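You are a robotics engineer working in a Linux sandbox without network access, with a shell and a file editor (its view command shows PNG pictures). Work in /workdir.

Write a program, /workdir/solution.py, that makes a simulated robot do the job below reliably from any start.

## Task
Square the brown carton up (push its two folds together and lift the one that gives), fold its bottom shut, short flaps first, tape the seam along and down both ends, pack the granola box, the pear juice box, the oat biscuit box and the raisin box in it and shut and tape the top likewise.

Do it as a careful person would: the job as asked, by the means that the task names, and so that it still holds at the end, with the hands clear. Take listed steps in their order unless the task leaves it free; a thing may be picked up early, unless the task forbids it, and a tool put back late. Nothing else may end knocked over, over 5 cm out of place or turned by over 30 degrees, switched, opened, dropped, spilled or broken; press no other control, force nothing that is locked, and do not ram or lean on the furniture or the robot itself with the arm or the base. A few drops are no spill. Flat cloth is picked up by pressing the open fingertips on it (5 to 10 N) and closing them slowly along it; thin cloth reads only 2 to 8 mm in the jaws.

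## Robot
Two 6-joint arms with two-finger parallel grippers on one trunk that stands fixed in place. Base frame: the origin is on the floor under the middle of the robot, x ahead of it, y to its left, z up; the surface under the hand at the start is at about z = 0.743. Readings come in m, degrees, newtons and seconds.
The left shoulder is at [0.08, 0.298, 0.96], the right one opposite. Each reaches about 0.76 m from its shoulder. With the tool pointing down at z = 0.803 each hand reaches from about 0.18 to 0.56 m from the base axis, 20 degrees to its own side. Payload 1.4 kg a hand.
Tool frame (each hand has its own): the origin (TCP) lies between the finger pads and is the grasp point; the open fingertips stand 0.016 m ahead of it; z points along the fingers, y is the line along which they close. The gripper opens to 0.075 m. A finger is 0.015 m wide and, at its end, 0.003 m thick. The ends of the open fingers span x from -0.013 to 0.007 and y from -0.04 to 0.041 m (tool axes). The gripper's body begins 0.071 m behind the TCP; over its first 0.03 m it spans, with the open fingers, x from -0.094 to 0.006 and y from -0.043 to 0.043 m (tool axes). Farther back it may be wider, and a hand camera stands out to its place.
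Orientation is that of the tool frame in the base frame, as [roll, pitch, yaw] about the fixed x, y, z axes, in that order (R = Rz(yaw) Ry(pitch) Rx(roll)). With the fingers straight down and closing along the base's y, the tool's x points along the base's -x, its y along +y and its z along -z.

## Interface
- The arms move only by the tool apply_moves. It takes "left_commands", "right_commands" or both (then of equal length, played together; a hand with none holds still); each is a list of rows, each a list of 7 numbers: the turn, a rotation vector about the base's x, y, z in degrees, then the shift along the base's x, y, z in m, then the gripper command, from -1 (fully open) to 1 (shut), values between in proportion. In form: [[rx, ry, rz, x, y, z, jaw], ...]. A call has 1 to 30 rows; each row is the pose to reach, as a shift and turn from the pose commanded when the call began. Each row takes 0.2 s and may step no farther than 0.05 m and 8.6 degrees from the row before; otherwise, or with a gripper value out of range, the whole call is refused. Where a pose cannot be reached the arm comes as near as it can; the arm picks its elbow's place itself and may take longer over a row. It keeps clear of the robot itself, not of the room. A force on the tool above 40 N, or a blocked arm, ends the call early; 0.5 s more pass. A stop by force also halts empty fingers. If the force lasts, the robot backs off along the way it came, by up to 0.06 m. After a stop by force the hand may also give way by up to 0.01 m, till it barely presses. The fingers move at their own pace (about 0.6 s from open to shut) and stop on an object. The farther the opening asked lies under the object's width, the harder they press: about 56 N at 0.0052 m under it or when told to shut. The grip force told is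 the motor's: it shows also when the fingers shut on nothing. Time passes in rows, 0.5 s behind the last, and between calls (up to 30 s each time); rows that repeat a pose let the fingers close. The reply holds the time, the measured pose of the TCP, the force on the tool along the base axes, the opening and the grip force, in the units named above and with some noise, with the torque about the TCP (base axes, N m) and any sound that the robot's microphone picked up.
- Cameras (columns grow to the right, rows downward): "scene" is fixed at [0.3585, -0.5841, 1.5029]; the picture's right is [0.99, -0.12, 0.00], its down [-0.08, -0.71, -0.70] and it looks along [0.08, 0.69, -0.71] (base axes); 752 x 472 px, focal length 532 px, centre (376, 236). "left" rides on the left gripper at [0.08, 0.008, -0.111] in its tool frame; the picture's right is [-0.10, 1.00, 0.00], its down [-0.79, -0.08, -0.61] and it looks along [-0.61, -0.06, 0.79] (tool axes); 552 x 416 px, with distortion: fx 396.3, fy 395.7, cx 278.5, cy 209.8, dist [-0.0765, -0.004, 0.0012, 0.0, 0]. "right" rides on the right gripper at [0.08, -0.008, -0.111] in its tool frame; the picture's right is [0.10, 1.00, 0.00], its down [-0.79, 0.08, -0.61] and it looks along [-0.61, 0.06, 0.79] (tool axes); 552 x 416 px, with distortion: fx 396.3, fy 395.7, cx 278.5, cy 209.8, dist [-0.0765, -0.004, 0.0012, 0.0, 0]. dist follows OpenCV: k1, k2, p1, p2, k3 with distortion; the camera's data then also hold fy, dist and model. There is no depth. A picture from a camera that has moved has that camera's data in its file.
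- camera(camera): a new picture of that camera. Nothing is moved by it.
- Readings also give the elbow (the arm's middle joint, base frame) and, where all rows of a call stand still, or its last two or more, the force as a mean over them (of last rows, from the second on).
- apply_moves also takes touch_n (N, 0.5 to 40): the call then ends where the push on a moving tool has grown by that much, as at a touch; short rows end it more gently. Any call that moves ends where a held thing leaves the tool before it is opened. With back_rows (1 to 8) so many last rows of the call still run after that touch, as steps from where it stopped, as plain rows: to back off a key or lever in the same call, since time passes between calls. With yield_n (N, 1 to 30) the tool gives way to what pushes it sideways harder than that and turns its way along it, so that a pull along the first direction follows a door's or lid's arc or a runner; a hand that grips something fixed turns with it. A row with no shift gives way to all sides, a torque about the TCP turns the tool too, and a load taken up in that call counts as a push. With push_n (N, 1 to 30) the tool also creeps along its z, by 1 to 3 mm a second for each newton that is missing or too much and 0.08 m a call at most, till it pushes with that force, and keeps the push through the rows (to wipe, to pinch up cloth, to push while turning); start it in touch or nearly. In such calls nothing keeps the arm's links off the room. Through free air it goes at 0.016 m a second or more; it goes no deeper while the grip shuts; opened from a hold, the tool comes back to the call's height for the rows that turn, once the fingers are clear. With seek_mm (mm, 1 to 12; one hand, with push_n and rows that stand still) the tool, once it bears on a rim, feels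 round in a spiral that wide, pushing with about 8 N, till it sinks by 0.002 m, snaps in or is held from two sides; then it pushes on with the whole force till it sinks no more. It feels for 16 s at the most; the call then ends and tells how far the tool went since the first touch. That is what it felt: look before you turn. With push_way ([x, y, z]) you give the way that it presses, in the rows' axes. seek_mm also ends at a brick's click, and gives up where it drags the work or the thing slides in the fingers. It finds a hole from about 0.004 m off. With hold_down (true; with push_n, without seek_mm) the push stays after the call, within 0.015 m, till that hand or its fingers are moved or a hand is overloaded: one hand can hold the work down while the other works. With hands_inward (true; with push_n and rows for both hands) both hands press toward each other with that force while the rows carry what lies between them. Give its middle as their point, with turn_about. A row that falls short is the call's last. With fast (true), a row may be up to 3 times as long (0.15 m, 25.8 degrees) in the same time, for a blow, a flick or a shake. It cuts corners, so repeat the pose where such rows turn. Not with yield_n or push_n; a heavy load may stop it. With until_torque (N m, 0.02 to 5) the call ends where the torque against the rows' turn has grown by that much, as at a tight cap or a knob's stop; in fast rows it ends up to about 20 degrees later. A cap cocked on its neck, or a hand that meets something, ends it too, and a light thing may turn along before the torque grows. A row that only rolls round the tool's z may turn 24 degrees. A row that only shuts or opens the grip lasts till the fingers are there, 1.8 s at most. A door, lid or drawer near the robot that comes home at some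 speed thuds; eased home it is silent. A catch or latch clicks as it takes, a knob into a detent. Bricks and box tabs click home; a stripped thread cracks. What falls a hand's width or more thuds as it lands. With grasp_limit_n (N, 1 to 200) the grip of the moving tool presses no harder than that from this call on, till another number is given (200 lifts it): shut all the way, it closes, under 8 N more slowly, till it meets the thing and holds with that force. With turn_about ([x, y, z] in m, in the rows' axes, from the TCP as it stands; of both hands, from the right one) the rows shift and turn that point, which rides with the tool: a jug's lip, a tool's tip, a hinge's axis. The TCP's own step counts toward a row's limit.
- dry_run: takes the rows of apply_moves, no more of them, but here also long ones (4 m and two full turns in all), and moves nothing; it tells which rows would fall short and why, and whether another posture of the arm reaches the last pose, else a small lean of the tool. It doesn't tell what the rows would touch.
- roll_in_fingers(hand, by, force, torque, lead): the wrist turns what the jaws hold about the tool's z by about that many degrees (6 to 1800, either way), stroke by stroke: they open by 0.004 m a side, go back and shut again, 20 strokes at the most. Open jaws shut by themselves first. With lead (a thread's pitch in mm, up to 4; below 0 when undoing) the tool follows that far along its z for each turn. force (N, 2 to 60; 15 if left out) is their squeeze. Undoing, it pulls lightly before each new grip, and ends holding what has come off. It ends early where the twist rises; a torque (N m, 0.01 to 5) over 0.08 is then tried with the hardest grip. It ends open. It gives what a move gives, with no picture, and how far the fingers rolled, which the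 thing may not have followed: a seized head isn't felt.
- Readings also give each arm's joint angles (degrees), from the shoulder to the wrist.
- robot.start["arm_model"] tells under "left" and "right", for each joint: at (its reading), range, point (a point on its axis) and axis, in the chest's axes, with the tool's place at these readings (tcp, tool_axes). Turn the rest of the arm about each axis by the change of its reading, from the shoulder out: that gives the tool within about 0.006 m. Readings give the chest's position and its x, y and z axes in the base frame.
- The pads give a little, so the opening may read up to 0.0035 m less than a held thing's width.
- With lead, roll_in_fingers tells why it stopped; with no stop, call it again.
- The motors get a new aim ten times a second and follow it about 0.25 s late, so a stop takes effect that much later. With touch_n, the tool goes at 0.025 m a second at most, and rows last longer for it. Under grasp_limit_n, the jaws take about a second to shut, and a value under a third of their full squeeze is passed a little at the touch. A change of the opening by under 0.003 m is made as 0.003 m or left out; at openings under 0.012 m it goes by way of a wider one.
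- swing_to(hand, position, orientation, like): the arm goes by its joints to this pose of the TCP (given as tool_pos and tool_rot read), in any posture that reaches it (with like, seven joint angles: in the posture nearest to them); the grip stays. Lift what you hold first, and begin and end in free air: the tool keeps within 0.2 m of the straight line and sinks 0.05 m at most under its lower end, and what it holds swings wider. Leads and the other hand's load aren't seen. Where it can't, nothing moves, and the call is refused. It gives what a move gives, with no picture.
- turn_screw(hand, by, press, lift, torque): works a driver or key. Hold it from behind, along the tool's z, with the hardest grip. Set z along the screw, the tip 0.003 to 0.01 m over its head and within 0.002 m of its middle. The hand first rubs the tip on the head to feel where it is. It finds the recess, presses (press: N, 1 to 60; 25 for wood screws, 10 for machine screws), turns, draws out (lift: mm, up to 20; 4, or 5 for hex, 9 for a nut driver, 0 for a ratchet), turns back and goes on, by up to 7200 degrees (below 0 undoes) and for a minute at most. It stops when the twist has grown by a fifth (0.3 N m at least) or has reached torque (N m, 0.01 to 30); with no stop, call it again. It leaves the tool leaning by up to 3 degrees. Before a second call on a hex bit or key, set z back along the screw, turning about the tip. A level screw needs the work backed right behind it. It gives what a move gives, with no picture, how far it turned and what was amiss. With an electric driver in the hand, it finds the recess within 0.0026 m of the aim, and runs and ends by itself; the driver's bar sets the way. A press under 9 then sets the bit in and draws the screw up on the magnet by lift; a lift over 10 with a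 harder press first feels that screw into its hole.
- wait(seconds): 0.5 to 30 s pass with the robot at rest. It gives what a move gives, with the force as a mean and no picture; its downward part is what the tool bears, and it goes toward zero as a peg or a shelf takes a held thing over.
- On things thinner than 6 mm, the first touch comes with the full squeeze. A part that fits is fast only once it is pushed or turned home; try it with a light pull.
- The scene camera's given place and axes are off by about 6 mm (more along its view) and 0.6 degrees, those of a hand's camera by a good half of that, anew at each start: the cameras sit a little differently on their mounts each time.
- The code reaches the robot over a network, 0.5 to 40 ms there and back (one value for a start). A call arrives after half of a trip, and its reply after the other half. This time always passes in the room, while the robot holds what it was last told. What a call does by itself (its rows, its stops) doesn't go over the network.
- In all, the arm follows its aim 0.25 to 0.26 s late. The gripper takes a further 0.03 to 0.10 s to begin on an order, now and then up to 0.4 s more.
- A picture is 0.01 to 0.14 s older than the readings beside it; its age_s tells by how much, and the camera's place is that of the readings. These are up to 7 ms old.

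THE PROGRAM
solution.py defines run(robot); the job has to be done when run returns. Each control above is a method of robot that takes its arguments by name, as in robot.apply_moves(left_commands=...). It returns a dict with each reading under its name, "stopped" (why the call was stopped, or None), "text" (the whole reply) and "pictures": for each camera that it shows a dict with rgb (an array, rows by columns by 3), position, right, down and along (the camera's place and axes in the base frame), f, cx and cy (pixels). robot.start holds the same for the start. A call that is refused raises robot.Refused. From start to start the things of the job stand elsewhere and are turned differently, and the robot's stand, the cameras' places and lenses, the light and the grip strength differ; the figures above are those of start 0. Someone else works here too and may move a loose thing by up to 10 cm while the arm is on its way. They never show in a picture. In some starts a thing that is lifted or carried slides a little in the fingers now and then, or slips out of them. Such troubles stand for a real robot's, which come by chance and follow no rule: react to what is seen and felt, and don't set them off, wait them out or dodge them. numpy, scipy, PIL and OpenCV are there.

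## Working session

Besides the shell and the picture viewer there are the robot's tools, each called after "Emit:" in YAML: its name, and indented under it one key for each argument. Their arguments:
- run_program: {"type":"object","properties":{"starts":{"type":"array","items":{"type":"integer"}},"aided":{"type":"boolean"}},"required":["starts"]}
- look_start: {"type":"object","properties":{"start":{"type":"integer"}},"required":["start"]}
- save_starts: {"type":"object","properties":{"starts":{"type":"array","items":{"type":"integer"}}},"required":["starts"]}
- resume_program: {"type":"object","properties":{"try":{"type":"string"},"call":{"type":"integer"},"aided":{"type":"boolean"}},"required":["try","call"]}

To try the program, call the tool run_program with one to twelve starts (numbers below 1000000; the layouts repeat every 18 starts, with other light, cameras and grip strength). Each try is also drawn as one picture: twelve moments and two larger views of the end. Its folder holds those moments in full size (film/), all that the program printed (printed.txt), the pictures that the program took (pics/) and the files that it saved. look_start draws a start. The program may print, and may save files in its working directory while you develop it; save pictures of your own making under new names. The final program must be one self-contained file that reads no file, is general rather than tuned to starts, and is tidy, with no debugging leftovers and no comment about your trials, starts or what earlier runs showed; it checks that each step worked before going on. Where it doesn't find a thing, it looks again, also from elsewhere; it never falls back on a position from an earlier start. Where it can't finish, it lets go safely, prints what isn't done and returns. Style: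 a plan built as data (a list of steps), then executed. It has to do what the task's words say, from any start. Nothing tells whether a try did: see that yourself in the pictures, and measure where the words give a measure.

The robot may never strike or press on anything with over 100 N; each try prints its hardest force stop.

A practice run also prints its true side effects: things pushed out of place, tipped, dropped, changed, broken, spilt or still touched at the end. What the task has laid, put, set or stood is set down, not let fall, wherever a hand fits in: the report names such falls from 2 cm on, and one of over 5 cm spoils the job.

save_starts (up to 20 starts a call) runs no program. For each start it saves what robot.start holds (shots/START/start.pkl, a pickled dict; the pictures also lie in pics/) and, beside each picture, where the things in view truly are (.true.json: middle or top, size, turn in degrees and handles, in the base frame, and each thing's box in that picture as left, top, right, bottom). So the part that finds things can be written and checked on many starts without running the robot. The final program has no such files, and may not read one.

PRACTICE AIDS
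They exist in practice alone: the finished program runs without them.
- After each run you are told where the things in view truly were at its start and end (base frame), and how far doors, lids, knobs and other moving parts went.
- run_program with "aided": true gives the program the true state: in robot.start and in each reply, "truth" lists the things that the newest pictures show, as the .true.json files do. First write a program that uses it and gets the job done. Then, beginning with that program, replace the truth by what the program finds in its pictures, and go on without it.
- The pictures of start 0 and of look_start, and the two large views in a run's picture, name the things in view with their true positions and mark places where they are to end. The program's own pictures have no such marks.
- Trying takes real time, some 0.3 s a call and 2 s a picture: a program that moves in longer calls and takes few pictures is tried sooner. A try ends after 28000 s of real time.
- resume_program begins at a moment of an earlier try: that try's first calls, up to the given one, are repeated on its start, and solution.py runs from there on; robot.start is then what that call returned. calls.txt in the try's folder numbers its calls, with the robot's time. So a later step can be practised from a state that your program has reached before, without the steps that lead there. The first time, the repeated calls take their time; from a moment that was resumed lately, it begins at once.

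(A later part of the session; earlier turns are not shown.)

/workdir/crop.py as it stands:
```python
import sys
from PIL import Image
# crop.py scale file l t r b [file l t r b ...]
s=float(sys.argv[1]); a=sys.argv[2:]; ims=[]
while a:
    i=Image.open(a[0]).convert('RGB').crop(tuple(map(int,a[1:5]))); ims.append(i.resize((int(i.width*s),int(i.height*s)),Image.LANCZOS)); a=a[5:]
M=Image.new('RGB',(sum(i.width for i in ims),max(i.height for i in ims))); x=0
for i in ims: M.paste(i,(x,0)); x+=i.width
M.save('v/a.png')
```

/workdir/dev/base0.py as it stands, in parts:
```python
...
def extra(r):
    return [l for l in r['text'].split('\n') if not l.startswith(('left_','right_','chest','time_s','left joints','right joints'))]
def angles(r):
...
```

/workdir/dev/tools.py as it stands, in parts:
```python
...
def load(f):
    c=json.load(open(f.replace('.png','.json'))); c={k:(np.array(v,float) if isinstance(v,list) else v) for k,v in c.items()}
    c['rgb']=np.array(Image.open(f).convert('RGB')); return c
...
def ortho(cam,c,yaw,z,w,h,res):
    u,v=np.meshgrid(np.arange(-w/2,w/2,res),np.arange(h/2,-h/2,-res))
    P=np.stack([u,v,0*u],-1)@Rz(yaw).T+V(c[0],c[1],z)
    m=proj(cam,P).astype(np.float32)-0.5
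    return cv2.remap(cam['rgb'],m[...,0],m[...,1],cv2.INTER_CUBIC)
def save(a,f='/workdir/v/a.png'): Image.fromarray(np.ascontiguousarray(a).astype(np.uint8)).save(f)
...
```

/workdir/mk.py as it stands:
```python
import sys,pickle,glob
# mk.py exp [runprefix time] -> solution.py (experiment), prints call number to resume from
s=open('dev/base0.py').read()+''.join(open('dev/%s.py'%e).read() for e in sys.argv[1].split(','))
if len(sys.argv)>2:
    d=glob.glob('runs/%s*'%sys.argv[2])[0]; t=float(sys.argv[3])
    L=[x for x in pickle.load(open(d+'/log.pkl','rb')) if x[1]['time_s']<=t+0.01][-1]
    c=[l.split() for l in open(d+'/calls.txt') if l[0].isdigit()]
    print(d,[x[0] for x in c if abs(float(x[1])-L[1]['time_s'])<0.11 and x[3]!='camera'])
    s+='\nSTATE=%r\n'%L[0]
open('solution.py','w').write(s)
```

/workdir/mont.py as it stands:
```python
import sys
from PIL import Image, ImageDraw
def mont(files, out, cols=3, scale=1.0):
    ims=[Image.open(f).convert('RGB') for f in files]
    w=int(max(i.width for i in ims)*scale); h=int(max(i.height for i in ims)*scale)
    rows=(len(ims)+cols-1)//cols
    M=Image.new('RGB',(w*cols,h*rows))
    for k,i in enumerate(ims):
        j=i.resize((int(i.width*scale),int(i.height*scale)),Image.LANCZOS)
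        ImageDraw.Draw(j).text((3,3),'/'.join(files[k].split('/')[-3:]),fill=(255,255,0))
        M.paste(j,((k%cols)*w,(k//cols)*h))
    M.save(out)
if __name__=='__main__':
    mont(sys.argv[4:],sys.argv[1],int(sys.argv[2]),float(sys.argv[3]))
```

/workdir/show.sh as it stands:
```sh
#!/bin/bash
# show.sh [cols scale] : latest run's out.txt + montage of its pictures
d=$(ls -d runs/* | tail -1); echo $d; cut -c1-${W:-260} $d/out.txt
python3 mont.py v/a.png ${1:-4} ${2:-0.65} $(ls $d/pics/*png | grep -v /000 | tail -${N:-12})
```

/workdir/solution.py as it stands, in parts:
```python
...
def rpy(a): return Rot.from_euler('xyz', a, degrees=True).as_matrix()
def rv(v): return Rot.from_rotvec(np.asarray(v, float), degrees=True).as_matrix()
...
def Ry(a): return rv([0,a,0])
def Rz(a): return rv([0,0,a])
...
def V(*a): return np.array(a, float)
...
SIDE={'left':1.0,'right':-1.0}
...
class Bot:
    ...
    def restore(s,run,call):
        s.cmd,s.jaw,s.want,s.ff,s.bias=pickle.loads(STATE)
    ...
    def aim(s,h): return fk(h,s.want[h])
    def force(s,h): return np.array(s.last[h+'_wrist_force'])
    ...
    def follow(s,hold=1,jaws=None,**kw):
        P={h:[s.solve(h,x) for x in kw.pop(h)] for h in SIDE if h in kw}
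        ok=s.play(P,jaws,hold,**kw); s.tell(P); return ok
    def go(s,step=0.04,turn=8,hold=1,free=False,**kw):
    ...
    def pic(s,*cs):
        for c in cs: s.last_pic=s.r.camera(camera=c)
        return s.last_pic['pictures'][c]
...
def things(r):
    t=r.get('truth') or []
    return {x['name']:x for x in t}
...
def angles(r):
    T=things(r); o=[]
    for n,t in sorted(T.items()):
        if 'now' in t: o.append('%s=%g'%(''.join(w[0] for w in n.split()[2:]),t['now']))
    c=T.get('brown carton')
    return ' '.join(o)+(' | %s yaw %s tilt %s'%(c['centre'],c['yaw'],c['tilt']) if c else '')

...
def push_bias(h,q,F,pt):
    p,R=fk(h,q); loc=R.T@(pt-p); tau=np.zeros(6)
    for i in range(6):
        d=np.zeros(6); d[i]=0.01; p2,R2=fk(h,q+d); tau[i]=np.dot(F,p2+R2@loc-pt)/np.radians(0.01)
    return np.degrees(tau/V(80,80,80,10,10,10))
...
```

View /workdir/v/a.png

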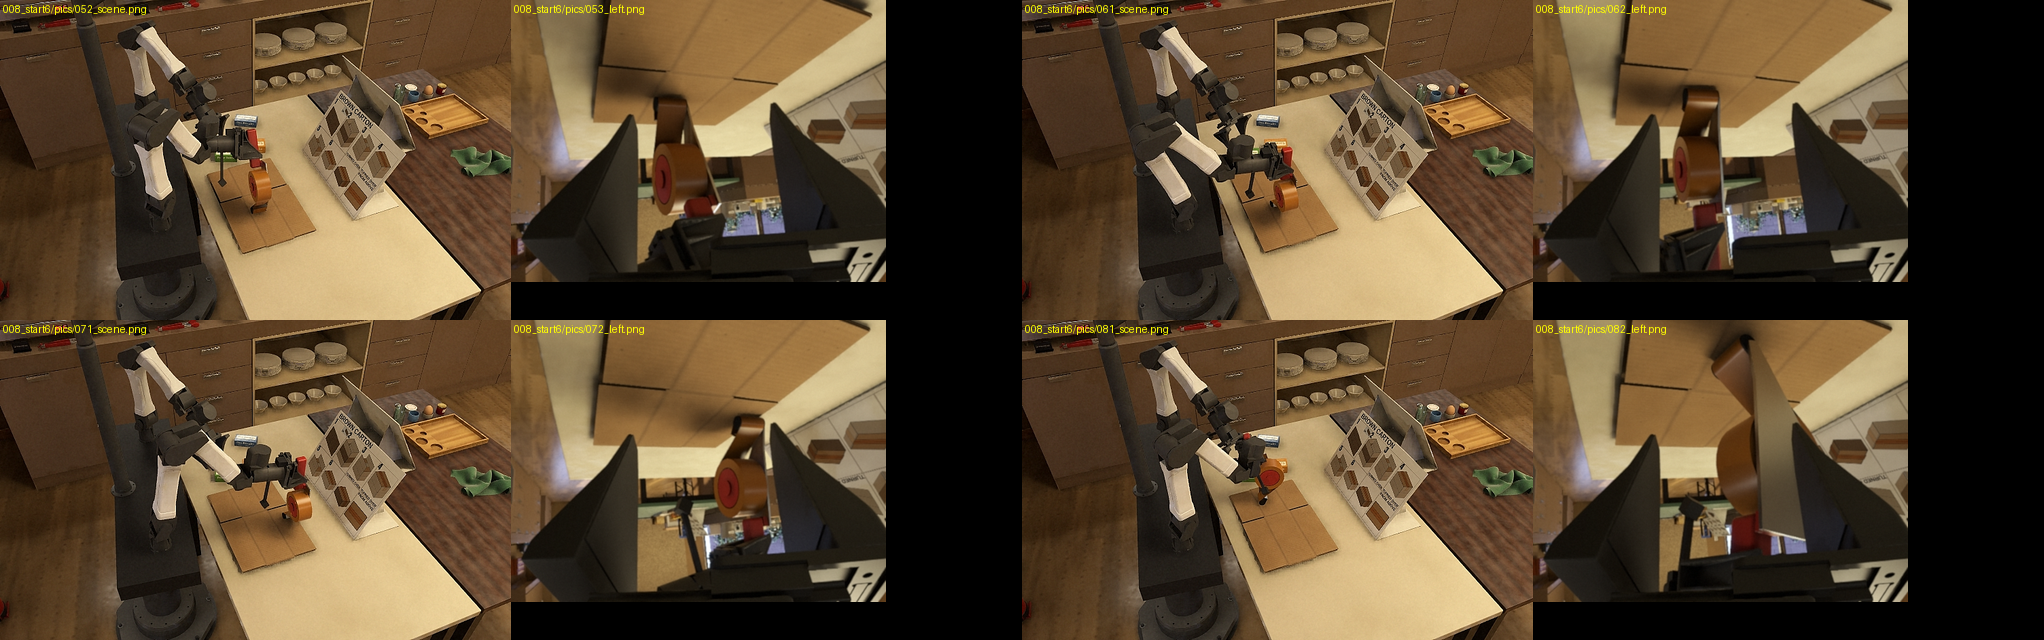

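```bash
cd /workdir
python3 - <<'E'
import sys; sys.path.insert(0,'dev')
from tools import *
ims=[]
for s in range(18):
    T={t['name']:t for t in json.load(open(f'shots/{s}/pics/000_scene.true.json'))['things']}
    z=T['granola box']['foot_top_z'][0]
    a=ortho(load(f'shots/{s}/pics/000_scene.png'),(0.5,-0.05),-90,z,1.5,1.0,0.0033).copy()
    a=(255*(a/255.)**0.7).astype(np.uint8)
    px=lambda x,y:(int((0.7-y)/0.0033),int((1.0-x)/0.0033))
    for x in np.arange(0,1.01,0.1):
        for y in np.arange(-0.8,0.71,0.1): cv2.circle(a,px(x,y),1,(0,0,255),-1)
    for p in [(0.06,0.3),(0.06,-0.3),(0.45,0)]: cv2.circle(a,px(*p),4,(0,255,255),-1)
    cv2.putText(a,str(s),(5,20),0,0.7,(255,255,255),2)
    ims.append(a)
ims+= [ims[0]*0]*2
save(np.vstack([np.hstack(ims[i:i+4]) for i in range(0,20,4)]))
E
```

```text
(no output)
```

View /workdir/v/a.png

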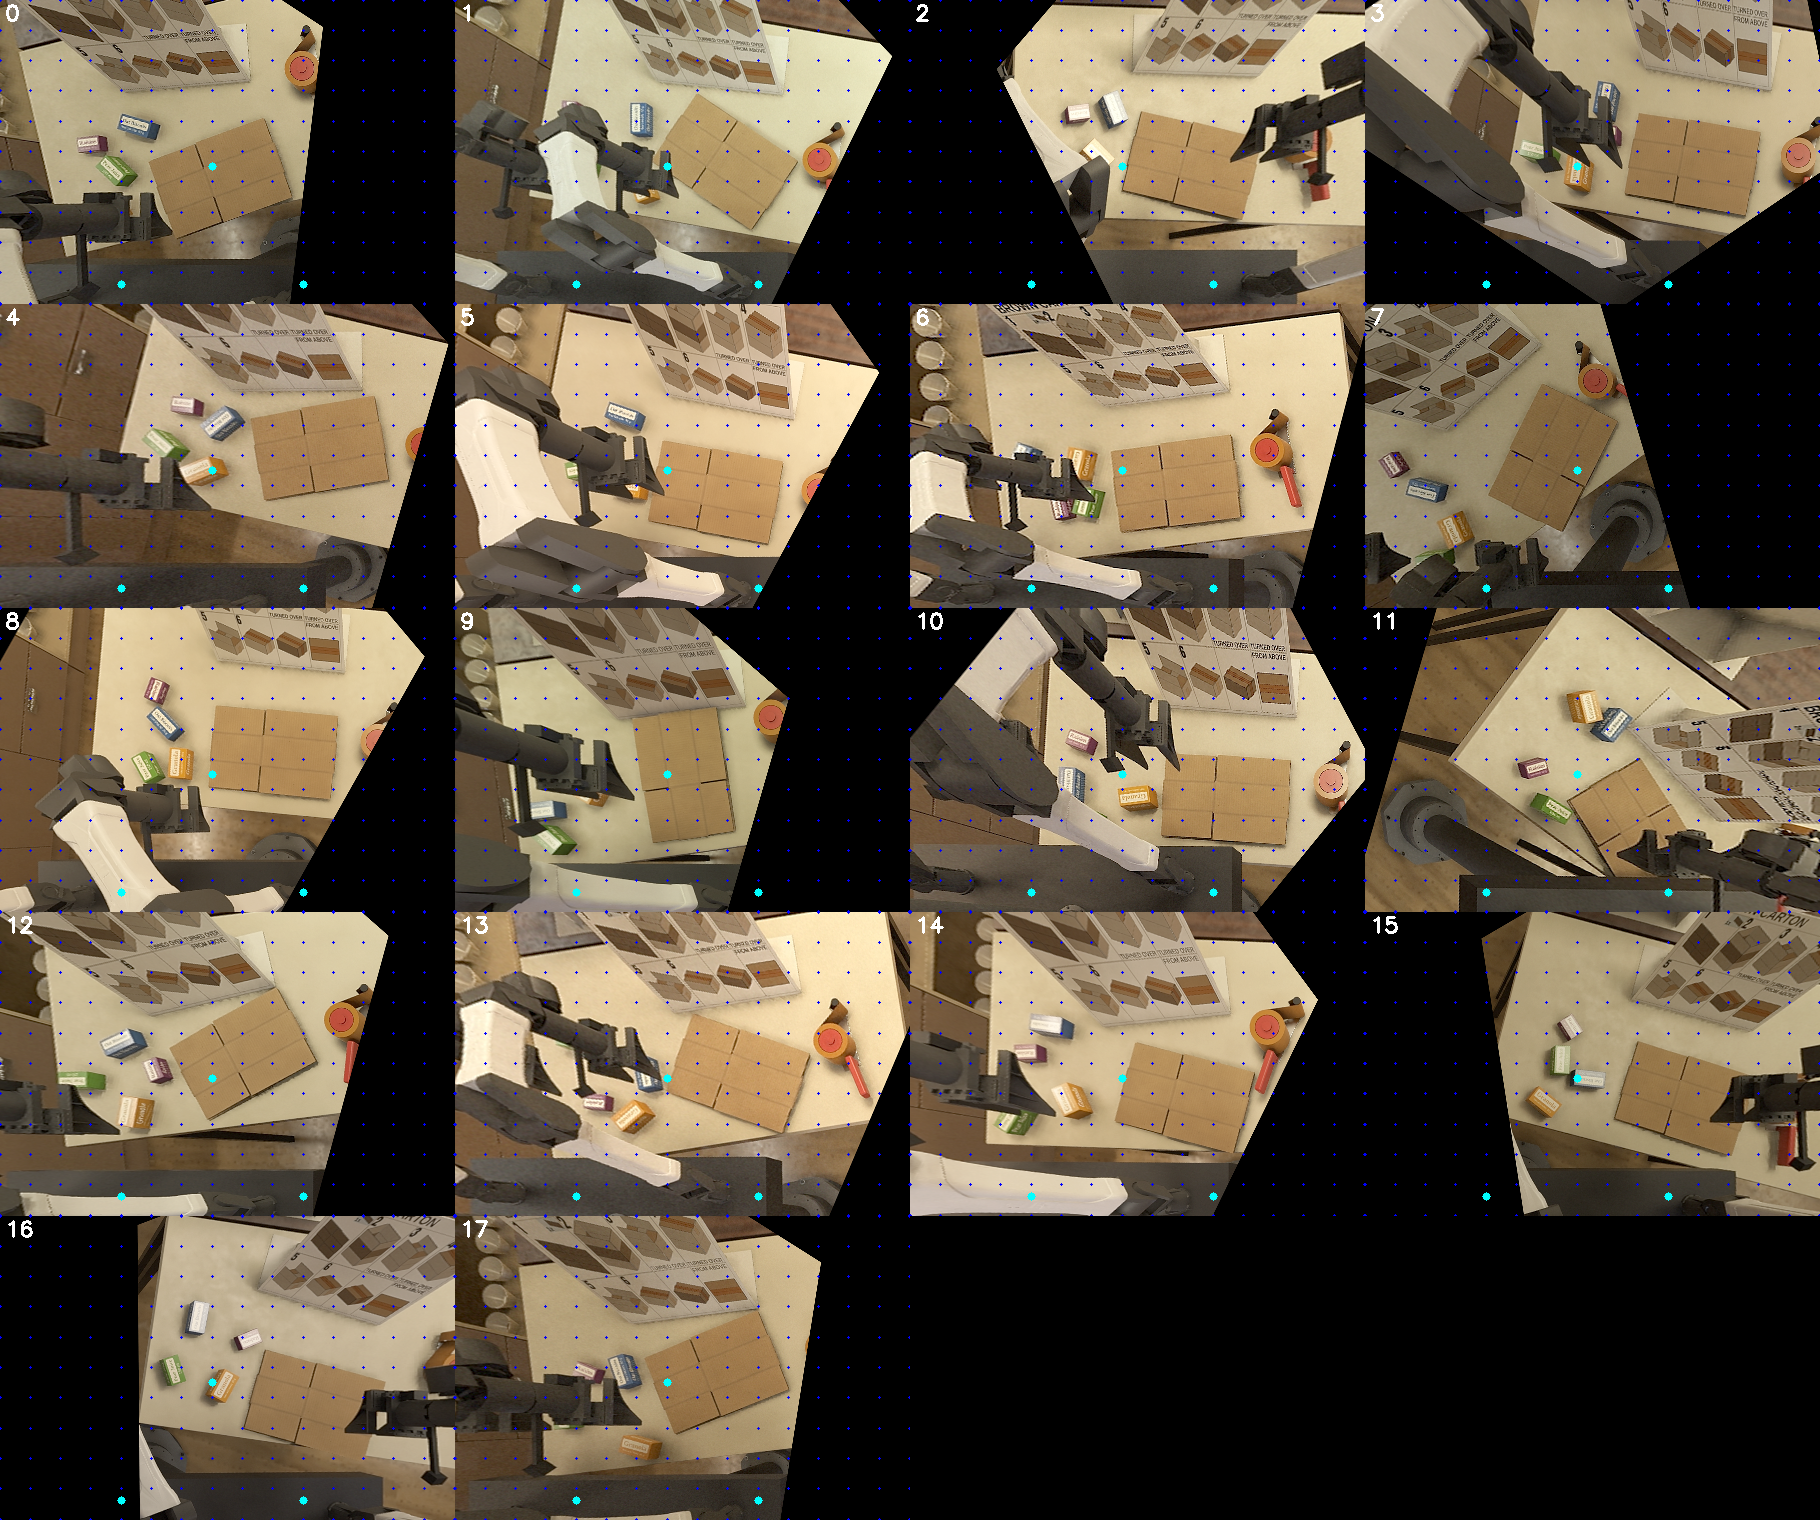

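```bash
cd /workdir
cat > dev/e5.py <<'E'
TIP=V(-0.003,0,0.016)
def tip(p,R): return np.array(p)-R@TIP,R
def hand(az,el,roll): return Rz(az)@Ry(90+el)@Rz(roll)
def main(b):
    T=things(b.last); c=np.array(T['brown carton']['centre']); yaw=T['brown carton']['yaw']; z0=T['brown carton']['foot_top_z'][0]
    c[2]=z0; X=Rz(yaw)@V(1,0,0); U=V(0,0,1)
    RL=hand(yaw+25,42,-70); RR=hand(yaw+180-25,50,70)
    b.go(left=(*tip(c-X*0.15+U*0.1,RL),1),right=(*tip(c+X*0.32+U*0.1,RR),1),free=True)
    b.go(left=tip(c-X*0.14+U*0.0,RL),right=tip(c+X*0.31+U*0.0,RR),step=0.02)
    b.pic('left','right','scene')
    b.go(left=tip(c-X*0.12+U*0.0,RL),right=tip(c+X*0.29+U*0.0,RR),step=0.005)
    F=4
    b.bias['left']=push_bias('left',b.want['left'],X*F,c-X*0.12)
    b.bias['right']=push_bias('right',b.want['right'],-X*F,c+X*0.29)
    b.go(left=(None,),right=(None,),hold=3); print(angles(b.last))
    a0=2
    for a in (8,15,30,50,70,90,110):
        P=[tip(c+X*(0.12+0.17*math.cos(math.radians(t)))+U*0.17*math.sin(math.radians(t))*(1-0.15*min(1,t/60)),hand(yaw+180-25,50-t*0.25,70)) for t in np.linspace(a0,a,6)[1:]]
        if a==30: b.bias['left']*=0.3; b.bias['right']*=0.3
        b.follow(right=P); a0=a; b.pic('scene'); print(a,angles(b.last_pic))
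    b.go(right=(b.aim('right')[0]+X*0.15,),step=0.01); b.pic('scene'); print(angles(b.last_pic))
    for i in range(3): b.last=b.r.wait(seconds=2); print(angles(b.last))
E
python3 mk.py e5; cat > dev/fake.py <<'E'
import sys,pickle,json,numpy as np
exec(open('solution.py').read())
class Fake:
    Refused=Exception
    def __init__(s,n):
        s.start=pickle.load(open(f'shots/{n}/start.pkl','rb')); s.d=dict(s.start); s.d['text']='time_s'
        s.d['truth']=s.start['truth']=sum((json.load(open(f'shots/{n}/pics/000_{c}.true.json'))['things'] for c in ('scene','left','right')),[])
        if len(sys.argv)>2:
            import glob
            s.d=dict([x for x in pickle.load(open(glob.glob('runs/%s*'%sys.argv[2])[0]+'/log.pkl','rb')) if x[1]['time_s']<=float(sys.argv[3])+0.01][-1][1],pictures=s.d['pictures']); s.start=dict(s.d)
    def apply_moves(s,**k):
        for h in SIDE:
            if h+'_commands' in k:
                r=k[h+'_commands'][-1]; s.d[h+'_tool_pos']=np.array(s.d[h+'_tool_pos'])+r[3:6]
                s.d[h+'_tool_rot']=Rot.from_matrix(rv(r[:3])@rpy(s.d[h+'_tool_rot'])).as_euler('xyz',degrees=True)
        return dict(s.d)
    def camera(s,**k): return dict(s.d)
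    wait=camera
b=Bot(Fake(int(sys.argv[1]))); b.verbose=False
if 'STATE' in globals(): b.restore(0,0)
import io,contextlib
with contextlib.redirect_stdout(io.StringIO()): main(b)
print('kinematics ok')
E
python3 dev/fake.py 14
```

```text
kinematics ok
```

Emit:
run_program:
  starts: [14]
  aided: true

```text
start 14: the program ran to its end; ended at 33 s after 27 calls; force stops 1, the hardest at 40 N; side effects: bp carton is still touched; bp carton right is still touched; picture: runs/009_start14/film.png
truly, at the start (base frame, m): brown carton middle [0.406, -0.132, 0.732], turned -104.0 degrees; granola box middle [0.365, 0.134, 0.749], turned 25.0 degrees; brown carton inside top [0.362, -0.121, 0.819], turned -104.0 degrees; pear juice box middle [0.308, 0.313, 0.749], turned 147.0 degrees; oat biscuit box middle [0.606, 0.206, 0.746], turned 83.0 degrees; raisin box middle [0.521, 0.278, 0.743], turned 93.0 degrees; brown carton left bottom flap middle [0.327, -0.076, 0.739], turned to 0.0 degrees (shut 90.0, open 0.0); brown carton front bottom flap middle [0.315, -0.109, 0.732], turned to 0.0 degrees (shut 90.0, open 0.0); brown carton left wall middle [0.414, -0.098, 0.739], turned to 2.0 degrees (shut 90.0, open 0.0); brown carton back bottom flap middle [0.272, -0.274, 0.742], turned to 0.0 degrees (shut 90.0, open 0.0); brown carton right bottom flap middle [0.267, -0.309, 0.735], turned to -0.0 degrees (shut 90.0, open 0.0); brown carton back wall middle [0.363, -0.297, 0.742], turned to 178.0 degrees (shut 90.0, open 0.0); brown carton left top flap middle [0.502, -0.121, 0.739], turned to 0.0 degrees (shut 90.0, open 0.0); brown carton front top flap middle [0.497, -0.156, 0.732], turned to 0.0 degrees (shut 90.0, open 0.0); brown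 carton right wall middle [0.355, -0.331, 0.735], turned to 2.0 degrees (shut 90.0, open 0.0); brown carton back top flap middle [0.454, -0.32, 0.742], turned to 0.0 degrees (shut 90.0, open 0.0)
truly, at the end (base frame, m): brown carton middle [0.44, -0.118, 0.767], turned -105.0 degrees; oat biscuit box middle [0.606, 0.206, 0.746], turned 83.0 degrees; brown carton right wall middle [0.393, -0.299, 0.848], turned to 16.4 degrees (shut 90.0, open 0.0); brown carton right bottom flap middle [0.306, -0.276, 0.848], turned to -0.1 degrees (shut 90.0, open 0.0); brown carton left wall middle [0.451, -0.074, 0.782], turned to 16.4 degrees (shut 90.0, open 0.0); brown carton back wall middle [0.404, -0.255, 0.863], turned to 163.6 degrees (shut 90.0, open 0.0); brown carton left bottom flap middle [0.364, -0.052, 0.782], turned to 0.0 degrees (shut 90.0, open 0.0); brown carton back bottom flap middle [0.313, -0.231, 0.863], turned to 0.1 degrees (shut 90.0, open 0.0); brown carton right top flap middle [0.48, -0.322, 0.848], turned to -0.0 degrees (shut 90.0, open 0.0); brown carton left top flap middle [0.538, -0.097, 0.782], turned to 0.0 degrees (shut 90.0, open 0.0); brown carton front bottom flap middle [0.349, -0.094, 0.767], turned to 0.9 degrees (shut 90.0, open 0.0); brown carton back top flap middle [0.495, -0.279, 0.863], turned to 0.0 degrees (shut 90.0, open 0.0); red tape gun middle [0.546, -0.501, 0.76], turned -19.0 degrees; leaflet middle [0.734, -0.142, 0.863], turned -84.0 degrees
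truly, parts that move: brown carton left bottom flap turns from 90 (shut) to 0 (open) degrees: 0 at the start, 0 to 0 on the way, 0 at the end; brown carton front bottom flap turns from 90 (shut) to 0 (open) degrees: 0 at the start, 0 to 1.1 on the way, 0.9 at the end; brown carton left wall turns from 90 (shut) to 0 (open) degrees: 2 at the start, 2 to 22.8 on the way, 16.4 at the end; brown carton back bottom flap turns from 90 (shut) to 0 (open) degrees: 0 at the start, 0 to 0.1 on the way, 0.1 at the end; brown carton right bottom flap turns from 90 (shut) to 0 (open) degrees: -0 at the start, -0.1 to -0 on the way, -0.1 at the end; brown carton back wall turns from 90 (shut) to 0 (open) degrees: 178 at the start, 157.2 to 178 on the way, 163.6 at the end; brown carton left top flap turns from 90 (shut) to 0 (open) degrees: 0 at the start, 0 to 0 on the way, 0 at the end; brown carton front top flap turns from 90 (shut) to 0 (open) degrees: 0 at the start, 0 to 0 on the way, 0 at the end
```

```bash
cd /workdir; N=11 ./show.sh 4 0.62
```

```text
runs/009_start14
  t=3.8 l [0.436 0.024 0.846] err [-1. -1.  5.] lag [ 0.3  0.5  0.7 -1.7  0.4 -0.3] F [ 0.3 -0.7  2.6] op 0.0
  t=3.8 r [ 0.316 -0.451  0.839] err [-3. -2. -3.] lag [ 0.3 -0.6  0.1 -0.1 -0.8 -0.3] F [ 0.5 -0.1  2.4] op 0.0
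  t=5.7 l [0.434 0.016 0.746] err [-1.  0.  5.] lag [-0.1  0.8  0.1 -1.4 -0.1  0.3] F [-5.1  3.2  4.7] op 0.0
  t=5.7 r [ 0.317 -0.438  0.743] err [-5.  2.  1.] lag [ 0.2  0.1 -0.2 -0.9 -0.3  0.3] F [-1.7 -2.7  5.5] op 0.0
  t=7.3 l [0.439 0.007 0.746] err [ 9. 11.  5.] lag [-1.7  0.8  0.1 -1.  -0.2 -0.1] F [-4.4  5.6  4.5] op 0.0
  t=7.3 r [ 0.325 -0.428  0.744] err [-2. -8.  2.] lag [ 1.   0.6  0.1 -0.1 -0.8  0.5] F [-1.3 -7.6  2.2] op 0.0
  t=8.6 l [ 0.435 -0.003  0.747] err [6. 0. 6.] lag [-1.6  0.6 -0.  -0.9  2.9 -0.5] F [-3.1  7.9  5.3] op 0.0
  t=8.6 r [ 0.324 -0.422  0.744] err [-2. -2.  2.] lag [ 1.2  0.9  0.3  2.2 -3.3  0.8] F [-1.7 -6.2  3.6] op 0.0
bbf=0 btf=0 bw=178 fbf=0 ftf=0 lbf=0 ltf=0 lw=2 rbf=-0 rw=2 | [0.407, -0.127, 0.732] yaw -105.0 tilt 0
  t=10.4 r [ 0.322 -0.421  0.76 ] err [-4. -2. -5.] lag [ 1.   0.   0.2  3.  -4.5  0.9] F [-0.1 -4.3 -2. ] op 0.0
8 bbf=0 btf=0 bw=178 fbf=0 ftf=0 lbf=0 ltf=0 lw=2 rbf=-0 rtf=-0 rw=2 | [0.406, -0.127, 0.737] yaw -105.0 tilt 2
  t=12.1 r [ 0.324 -0.42   0.778] err [-3. -5. -6.] lag [ 1.  -0.1  0.4  3.3 -5.1  0.9] F [-1.2 -4.5 -1.3] op 0.0
15 bbf=0 btf=0 bw=178 fbf=0 ftf=0 lbf=0 ltf=0 lw=2 rbf=-0 rtf=-0 rw=2 | [0.407, -0.126, 0.742] yaw -105.0 tilt 5
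  t=13.9 r [ 0.33  -0.416  0.811] err [ -2. -16.  -8.] lag [ 1.2 -0.3  0.8  2.2 -4.4  1.2] F [-0.6 -7.9 -2.7] op 0.0
30 bbf=0 btf=0 bw=178 fbf=0 lbf=0 ltf=0 lw=2 rbf=-0 rtf=-0 rw=2 | [0.408, -0.126, 0.752] yaw -104.0 tilt 9
  t=15.7 r [ 0.346 -0.4    0.843] err [  6. -37. -11.] lag [ 2.6  0.7  1.1  5.3 -7.2  1.9] F [ -1.4 -12.8   1.5] op 0.0
50 bbf=0 btf=0 bw=178 fbf=0 lbf=0 ltf=0 lw=2 rbf=-0 rtf=-0 rw=2 | [0.416, -0.117, 0.761] yaw -103.0 tilt 14
   !! ['stops so far: 1, the hardest at 40 N', 'stopped in row 5 (left hand): the force on the tool passed its limit at 40 N (the readings are from after the stop); the commanded pose is now the measured one']
   resync right [ 0.0006 -0.0037 -0.0024] ['stops so far: 1, the hardest at 40 N']
  t=17.9 r [ 0.351 -0.346  0.86 ] err [ 1. -4. -2.] lag [ 0.1 -0.3  0.5 -0.2 -1.   1. ] F [ 0.9 -2.8  0.5] op 0.0
70 bbf=0 btf=0 bw=177.8 fbf=-0 lbf=0 ltf=0 lw=2.2 rbf=-0 rtf=-0 rw=2.2 | [0.428, -0.118, 0.784] yaw -106.0 tilt 25
   !! ['stops so far: 1, the hardest at 40 N']
  t=19.7 r [ 0.365 -0.261  0.883] err [-0. -3.  1.] lag [ 0.6  0.4 -0.2 -0.1  0.1  0.4] F [ 1.3 -4.5  0.2] op 0.0
90 bbf=0 btf=0 bw=157.2 fbf=1.1 lbf=0 ltf=0 lw=22.8 rbf=-0 rtf=-0 rw=22.8 | [0.433, -0.109, 0.787] yaw -109.0 tilt 27
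   !! ['stops so far: 1, the hardest at 40 N']
  t=21.4 r [ 0.374 -0.2    0.867] err [-5.  2. -5.] lag [-0.2 -0.3 -0.8  0.1 -0.2 -0.1] F [ 0.1 -2.   2.4] op 0.0
110 bbf=0 btf=0 bw=163 fbf=0.9 lbf=0 ltf=0 lw=17 rbf=-0 rtf=-0 rw=17 | [0.44, -0.103, 0.799] yaw -106.0 tilt 33
   !! ['stops so far: 1, the hardest at 40 N']
  t=25.4 r [ 0.345 -0.351  0.87 ] err [ 2. -4. -2.] lag [-0.  -0.1  0.5  0.6 -1.  -0.3] F [-0.2  2.8  0.5] op 0.0
bbf=0.1 btf=0 bw=163.6 fbf=0.9 lbf=0 ltf=0 lw=16.4 rbf=-0.1 rtf=-0 rw=16.4 | [0.44, -0.118, 0.767] yaw -105.0 tilt 17
bbf=0.1 btf=0 bw=163.6 fbf=0.9 lbf=0 ltf=0 lw=16.4 rbf=-0.1 rtf=-0 rw=16.4 | [0.44, -0.118, 0.767] yaw -105.0 tilt 17
bbf=0.1 btf=0 bw=163.6 fbf=0.9 lbf=0 ltf=0 lw=16.4 rbf=-0.1 rtf=-0 rw=16.4 | [0.44, -0.118, 0.767] yaw -105.0 tilt 17
bbf=0.1 btf=0 bw=163.6 fbf=0.9 lbf=0 ltf=0 lw=16.4 rbf=-0.1 rtf=-0 rw=16.4 | [0.44, -0.118, 0.767] yaw -105.0 tilt 17
```

View /workdir/v/a.png

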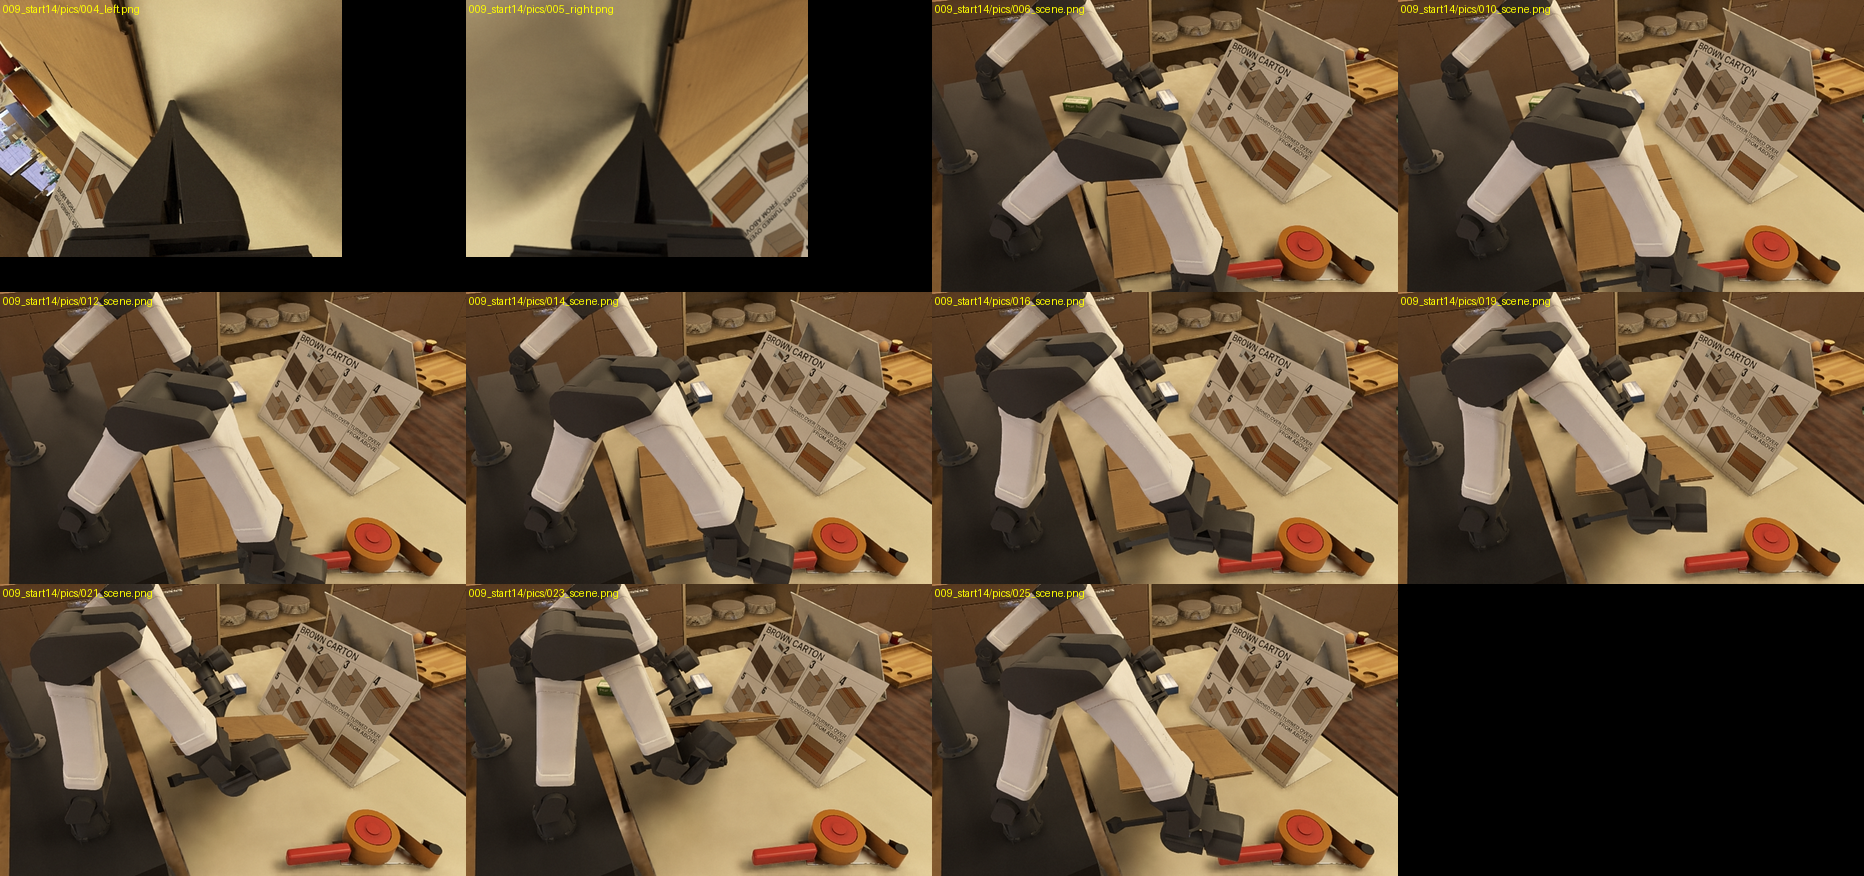

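```bash
cd /workdir; python3 crop.py 2.5 runs/009_start14/pics/004_left.png 120 0 360 260 runs/009_start14/pics/005_right.png 220 0 460 260; cp v/a.png v/b.png
cat >> dev/base0.py <<'E'
TIP=V(-0.003,0,0.016)
def tip(p,R): return np.array(p)-R@TIP,R
def hand(az,el,roll): return Rz(az)@Ry(90+el)@Rz(roll)
E
sed -i "s/'left joints','right joints'/'left joints','right joints','stops so far'/" dev/base0.py
cat > dev/e5.py <<'E'
def main(b):
    c=V(0.406,-0.132,0.731); yaw=-104; X=Rz(yaw)@V(1,0,0); U=V(0,0,1)
    for F in (7,10,13,16,19,22,25,28):
        b.bias['left']=push_bias('left',b.want['left'],X*F-U*2,c-X*0.12)
        b.bias['right']=push_bias('right',b.want['right'],-X*F-U*F*0.05,c+X*0.29+U*0.02)
        b.go(left=(None,),right=(None,),hold=3); print(F,angles(b.last))
        if things(b.last)['brown carton left wall']['now']>10: break
    b.pic('left','right','scene')
E
python3 mk.py e5 009 10.4
```

```text
runs/009_start14 ['8']
```

View /workdir/v/b.png

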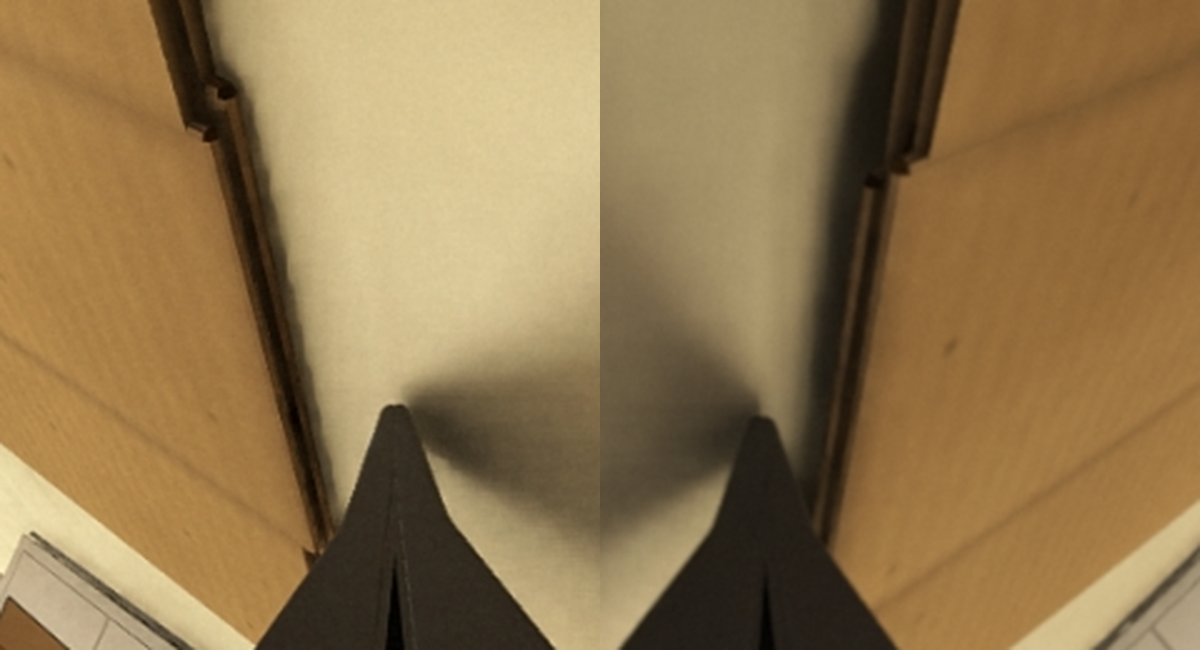

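Emit:
resume_program:
  try: "runs/009_start14"
  call: 8
  aided: true

```text
start 14: the program ran to its end; ended at 21 s after 11 calls; force stops 0; side effects: bp carton is still touched; bp carton right is still touched; picture: runs/010_start14/film.png
truly, at the start (base frame, m): brown carton middle [0.406, -0.132, 0.732], turned -104.0 degrees; granola box middle [0.365, 0.134, 0.749], turned 25.0 degrees; brown carton inside top [0.362, -0.121, 0.819], turned -104.0 degrees; pear juice box middle [0.308, 0.313, 0.749], turned 147.0 degrees; oat biscuit box middle [0.606, 0.206, 0.746], turned 83.0 degrees; raisin box middle [0.521, 0.278, 0.743], turned 93.0 degrees; brown carton left bottom flap middle [0.327, -0.076, 0.739], turned to 0.0 degrees (shut 90.0, open 0.0); brown carton front bottom flap middle [0.315, -0.109, 0.732], turned to 0.0 degrees (shut 90.0, open 0.0); brown carton left wall middle [0.414, -0.098, 0.739], turned to 2.0 degrees (shut 90.0, open 0.0); brown carton back bottom flap middle [0.272, -0.274, 0.742], turned to 0.0 degrees (shut 90.0, open 0.0); brown carton right bottom flap middle [0.267, -0.309, 0.735], turned to -0.0 degrees (shut 90.0, open 0.0); brown carton back wall middle [0.363, -0.297, 0.742], turned to 178.0 degrees (shut 90.0, open 0.0); brown carton left top flap middle [0.502, -0.121, 0.739], turned to 0.0 degrees (shut 90.0, open 0.0); brown carton front top flap middle [0.497, -0.156, 0.732], turned to 0.0 degrees (shut 90.0, open 0.0); brown carton right wall middle [0.355, -0.331, 0.735], turned to 2.0 degrees (shut 90.0, open 0.0); brown carton back top flap middle [0.454, -0.32, 0.742], turned to 0.0 degrees (shut 90.0, open 0.0)
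truly, at the end (base frame, m): brown carton middle [0.405, -0.126, 0.733], turned -105.0 degrees; pear juice box middle [0.308, 0.313, 0.749], turned 147.0 degrees; oat biscuit box middle [0.606, 0.206, 0.746], turned 83.0 degrees; brown carton left wall middle [0.415, -0.091, 0.751], turned to 9.8 degrees (shut 90.0, open 0.0); brown carton right wall middle [0.351, -0.323, 0.747], turned to 9.8 degrees (shut 90.0, open 0.0); brown carton back wall middle [0.361, -0.287, 0.765], turned to 170.2 degrees (shut 90.0, open 0.0); brown carton right bottom flap middle [0.265, -0.299, 0.747], turned to -0.0 degrees (shut 90.0, open 0.0); brown carton left bottom flap middle [0.328, -0.067, 0.751], turned to -0.0 degrees (shut 90.0, open 0.0); brown carton left top flap middle [0.502, -0.114, 0.751], turned to 0.0 degrees (shut 90.0, open 0.0); brown carton right top flap middle [0.438, -0.346, 0.747], turned to -0.1 degrees (shut 90.0, open 0.0); brown carton back bottom flap middle [0.271, -0.262, 0.765], turned to -0.0 degrees (shut 90.0, open 0.0); brown carton back top flap middle [0.451, -0.312, 0.765], turned to 0.0 degrees (shut 90.0, open 0.0); brown carton front bottom flap middle [0.315, -0.101, 0.733], turned to 0.1 degrees (shut 90.0, open 0.0); red tape gun middle [0.546, -0.501, 0.76], turned -19.0 degrees; leaflet middle [0.734, -0.142, 0.863], turned -84.0 degrees
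truly, parts that move: brown carton left bottom flap turns from 90 (shut) to 0 (open) degrees: 0 at the start, 0 to 0 on the way, -0 at the end; brown carton front bottom flap turns from 90 (shut) to 0 (open) degrees: 0 at the start, 0 to 0.1 on the way, 0.1 at the end; brown carton left wall turns from 90 (shut) to 0 (open) degrees: 2 at the start, 2 to 9.8 on the way, 9.8 at the end; brown carton back bottom flap turns from 90 (shut) to 0 (open) degrees: 0 at the start, 0 to 0 on the way, -0 at the end; brown carton right bottom flap turns from 90 (shut) to 0 (open) degrees: -0 at the start, -0 to -0 on the way, -0 at the end; brown carton back wall turns from 90 (shut) to 0 (open) degrees: 178 at the start, 170.2 to 178 on the way, 170.2 at the end; brown carton left top flap turns from 90 (shut) to 0 (open) degrees: 0 at the start, 0 to 0 on the way, 0 at the end; brown carton front top flap turns from 90 (shut) to 0 (open) degrees: 0 at the start, 0 to 0 on the way, 0 at the end
```

```bash
cd /workdir; N=3 ./show.sh 3 0.8
```

```text
runs/010_start14
  t=11.7 l [ 0.435 -0.004  0.747] err [ 5. -0.  6.] lag [-2.5  1.1  0.1 -0.4  3.6 -0.7] F [1.3 8.  4.5] op 0.0
  t=11.7 r [ 0.322 -0.42   0.763] err [-5. -1. -3.] lag [ 1.6  0.6  0.7  4.1 -6.3  1.5] F [ 0.1 -7.5 -2.8] op 0.0
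7 bbf=0 btf=0 bw=178 fbf=0 lbf=0 ltf=0 lw=2 rbf=-0 rtf=-0 rw=2 | [0.406, -0.126, 0.738] yaw -105.0 tilt 3
  t=13.0 l [ 0.435 -0.005  0.747] err [ 5. -1.  6.] lag [-3.3  1.   0.1 -1.1  5.6 -1.1] F [ 0.6 11.   3.7] op 0.0
  t=13.0 r [ 0.322 -0.419  0.762] err [-5. -0. -3.] lag [ 2.2  0.7  1.3  5.6 -8.3  2.6] F [-2.7 -7.5 -1.6] op 0.0
10 bbf=0 btf=0 bw=178 fbf=0 lbf=0 ltf=0 lw=2 rbf=-0 rtf=-0 rw=2 | [0.406, -0.126, 0.738] yaw -105.0 tilt 3
  t=14.4 l [ 0.434 -0.006  0.748] err [ 4. -2.  7.] lag [-4.2  0.9 -0.1 -1.7  7.5 -1.6] F [ 0.8 13.2  4.8] op 0.0
  t=14.4 r [ 0.321 -0.418  0.763] err [-5.  1. -2.] lag [  2.7   1.1   1.7   7.2 -10.3   3. ] F [ -2.5 -10.1  -2.4] op 0.0
13 bbf=0 btf=0 bw=178 fbf=0 lbf=0 ltf=0 lw=2 rbf=-0 rtf=-0 rw=2 | [0.406, -0.126, 0.738] yaw -105.0 tilt 3
  t=15.7 l [ 0.434 -0.006  0.748] err [ 4. -3.  7.] lag [-5.   0.8 -0.2 -2.3  9.5 -2. ] F [ 0.4 16.9  5.3] op 0.0
  t=15.7 r [ 0.322 -0.418  0.763] err [-5.  1. -2.] lag [  3.3   1.2   2.2   8.9 -12.3   3.5] F [ -3.2 -14.4  -1.6] op 0.0
16 bbf=0 btf=0 bw=178 fbf=0 lbf=0 ltf=0 lw=2 rbf=-0 rtf=-0 rw=2 | [0.406, -0.126, 0.738] yaw -105.0 tilt 3
  t=17.1 l [ 0.434 -0.007  0.748] err [ 4. -4.  8.] lag [-5.9  0.7 -0.3 -3.1 11.4 -2.6] F [ 1.5 19.5  4. ] op 0.0
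  t=17.1 r [ 0.321 -0.417  0.764] err [-6.  2. -1.] lag [  4.    1.5   2.8  10.4 -14.3   4. ] F [ -4.5 -17.   -2.1] op 0.0
19 bbf=0 btf=0 bw=178 fbf=0 lbf=0 ltf=0 lw=2 rbf=-0 rtf=-0 rw=2 | [0.406, -0.126, 0.738] yaw -105.0 tilt 3
  t=18.4 l [ 0.435 -0.009  0.749] err [ 5. -5.  8.] lag [-6.7  0.4 -0.2 -3.4 13.4 -3.3] F [-0.2 22.   4.7] op 0.0
  t=18.4 r [ 0.319 -0.414  0.764] err [-8.  4. -2.] lag [  4.6   1.7   2.9  12.  -16.4   4.8] F [ -4.4 -19.4  -2.1] op 0.0
22 bbf=0 btf=0 bw=178 fbf=0 lbf=0 ltf=0 lw=2 rbf=-0 rtf=-0 rw=2 | [0.406, -0.126, 0.738] yaw -105.0 tilt 3
  t=19.7 l [ 0.435 -0.01   0.749] err [ 5. -6.  8.] lag [-7.6  0.3 -0.2 -4.1 15.3 -3.8] F [ 4.1 23.4  4.2] op 0.0
  t=19.7 r [ 0.319 -0.414  0.765] err [-8.  5. -1.] lag [  5.1   1.9   3.6  13.2 -18.4   5.3] F [ -6.  -21.2  -1.4] op 0.0
25 bbf=0 btf=0 bw=178 fbf=0 lbf=0 ltf=0 lw=2 rbf=-0 rtf=-0 rw=2 | [0.406, -0.126, 0.739] yaw -105.0 tilt 3
  t=21.1 l [ 0.434 -0.011  0.75 ] err [ 4. -7.  9.] lag [-8.4  0.2 -0.5 -4.4 17.3 -4.1] F [ 4.6 27.1  3.6] op 0.0
  t=21.1 r [ 0.319 -0.411  0.766] err [-8.  8.  1.] lag [  5.6   2.1   4.1  14.5 -19.9   5.7] F [ -6.8 -25.8   1. ] op 0.0
28 bbf=-0 btf=0 bw=170.2 fbf=0.1 lbf=-0 ltf=0 lw=9.8 rbf=-0 rtf=-0.1 rw=9.8 | [0.405, -0.126, 0.733] yaw -105.0 tilt 0
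```

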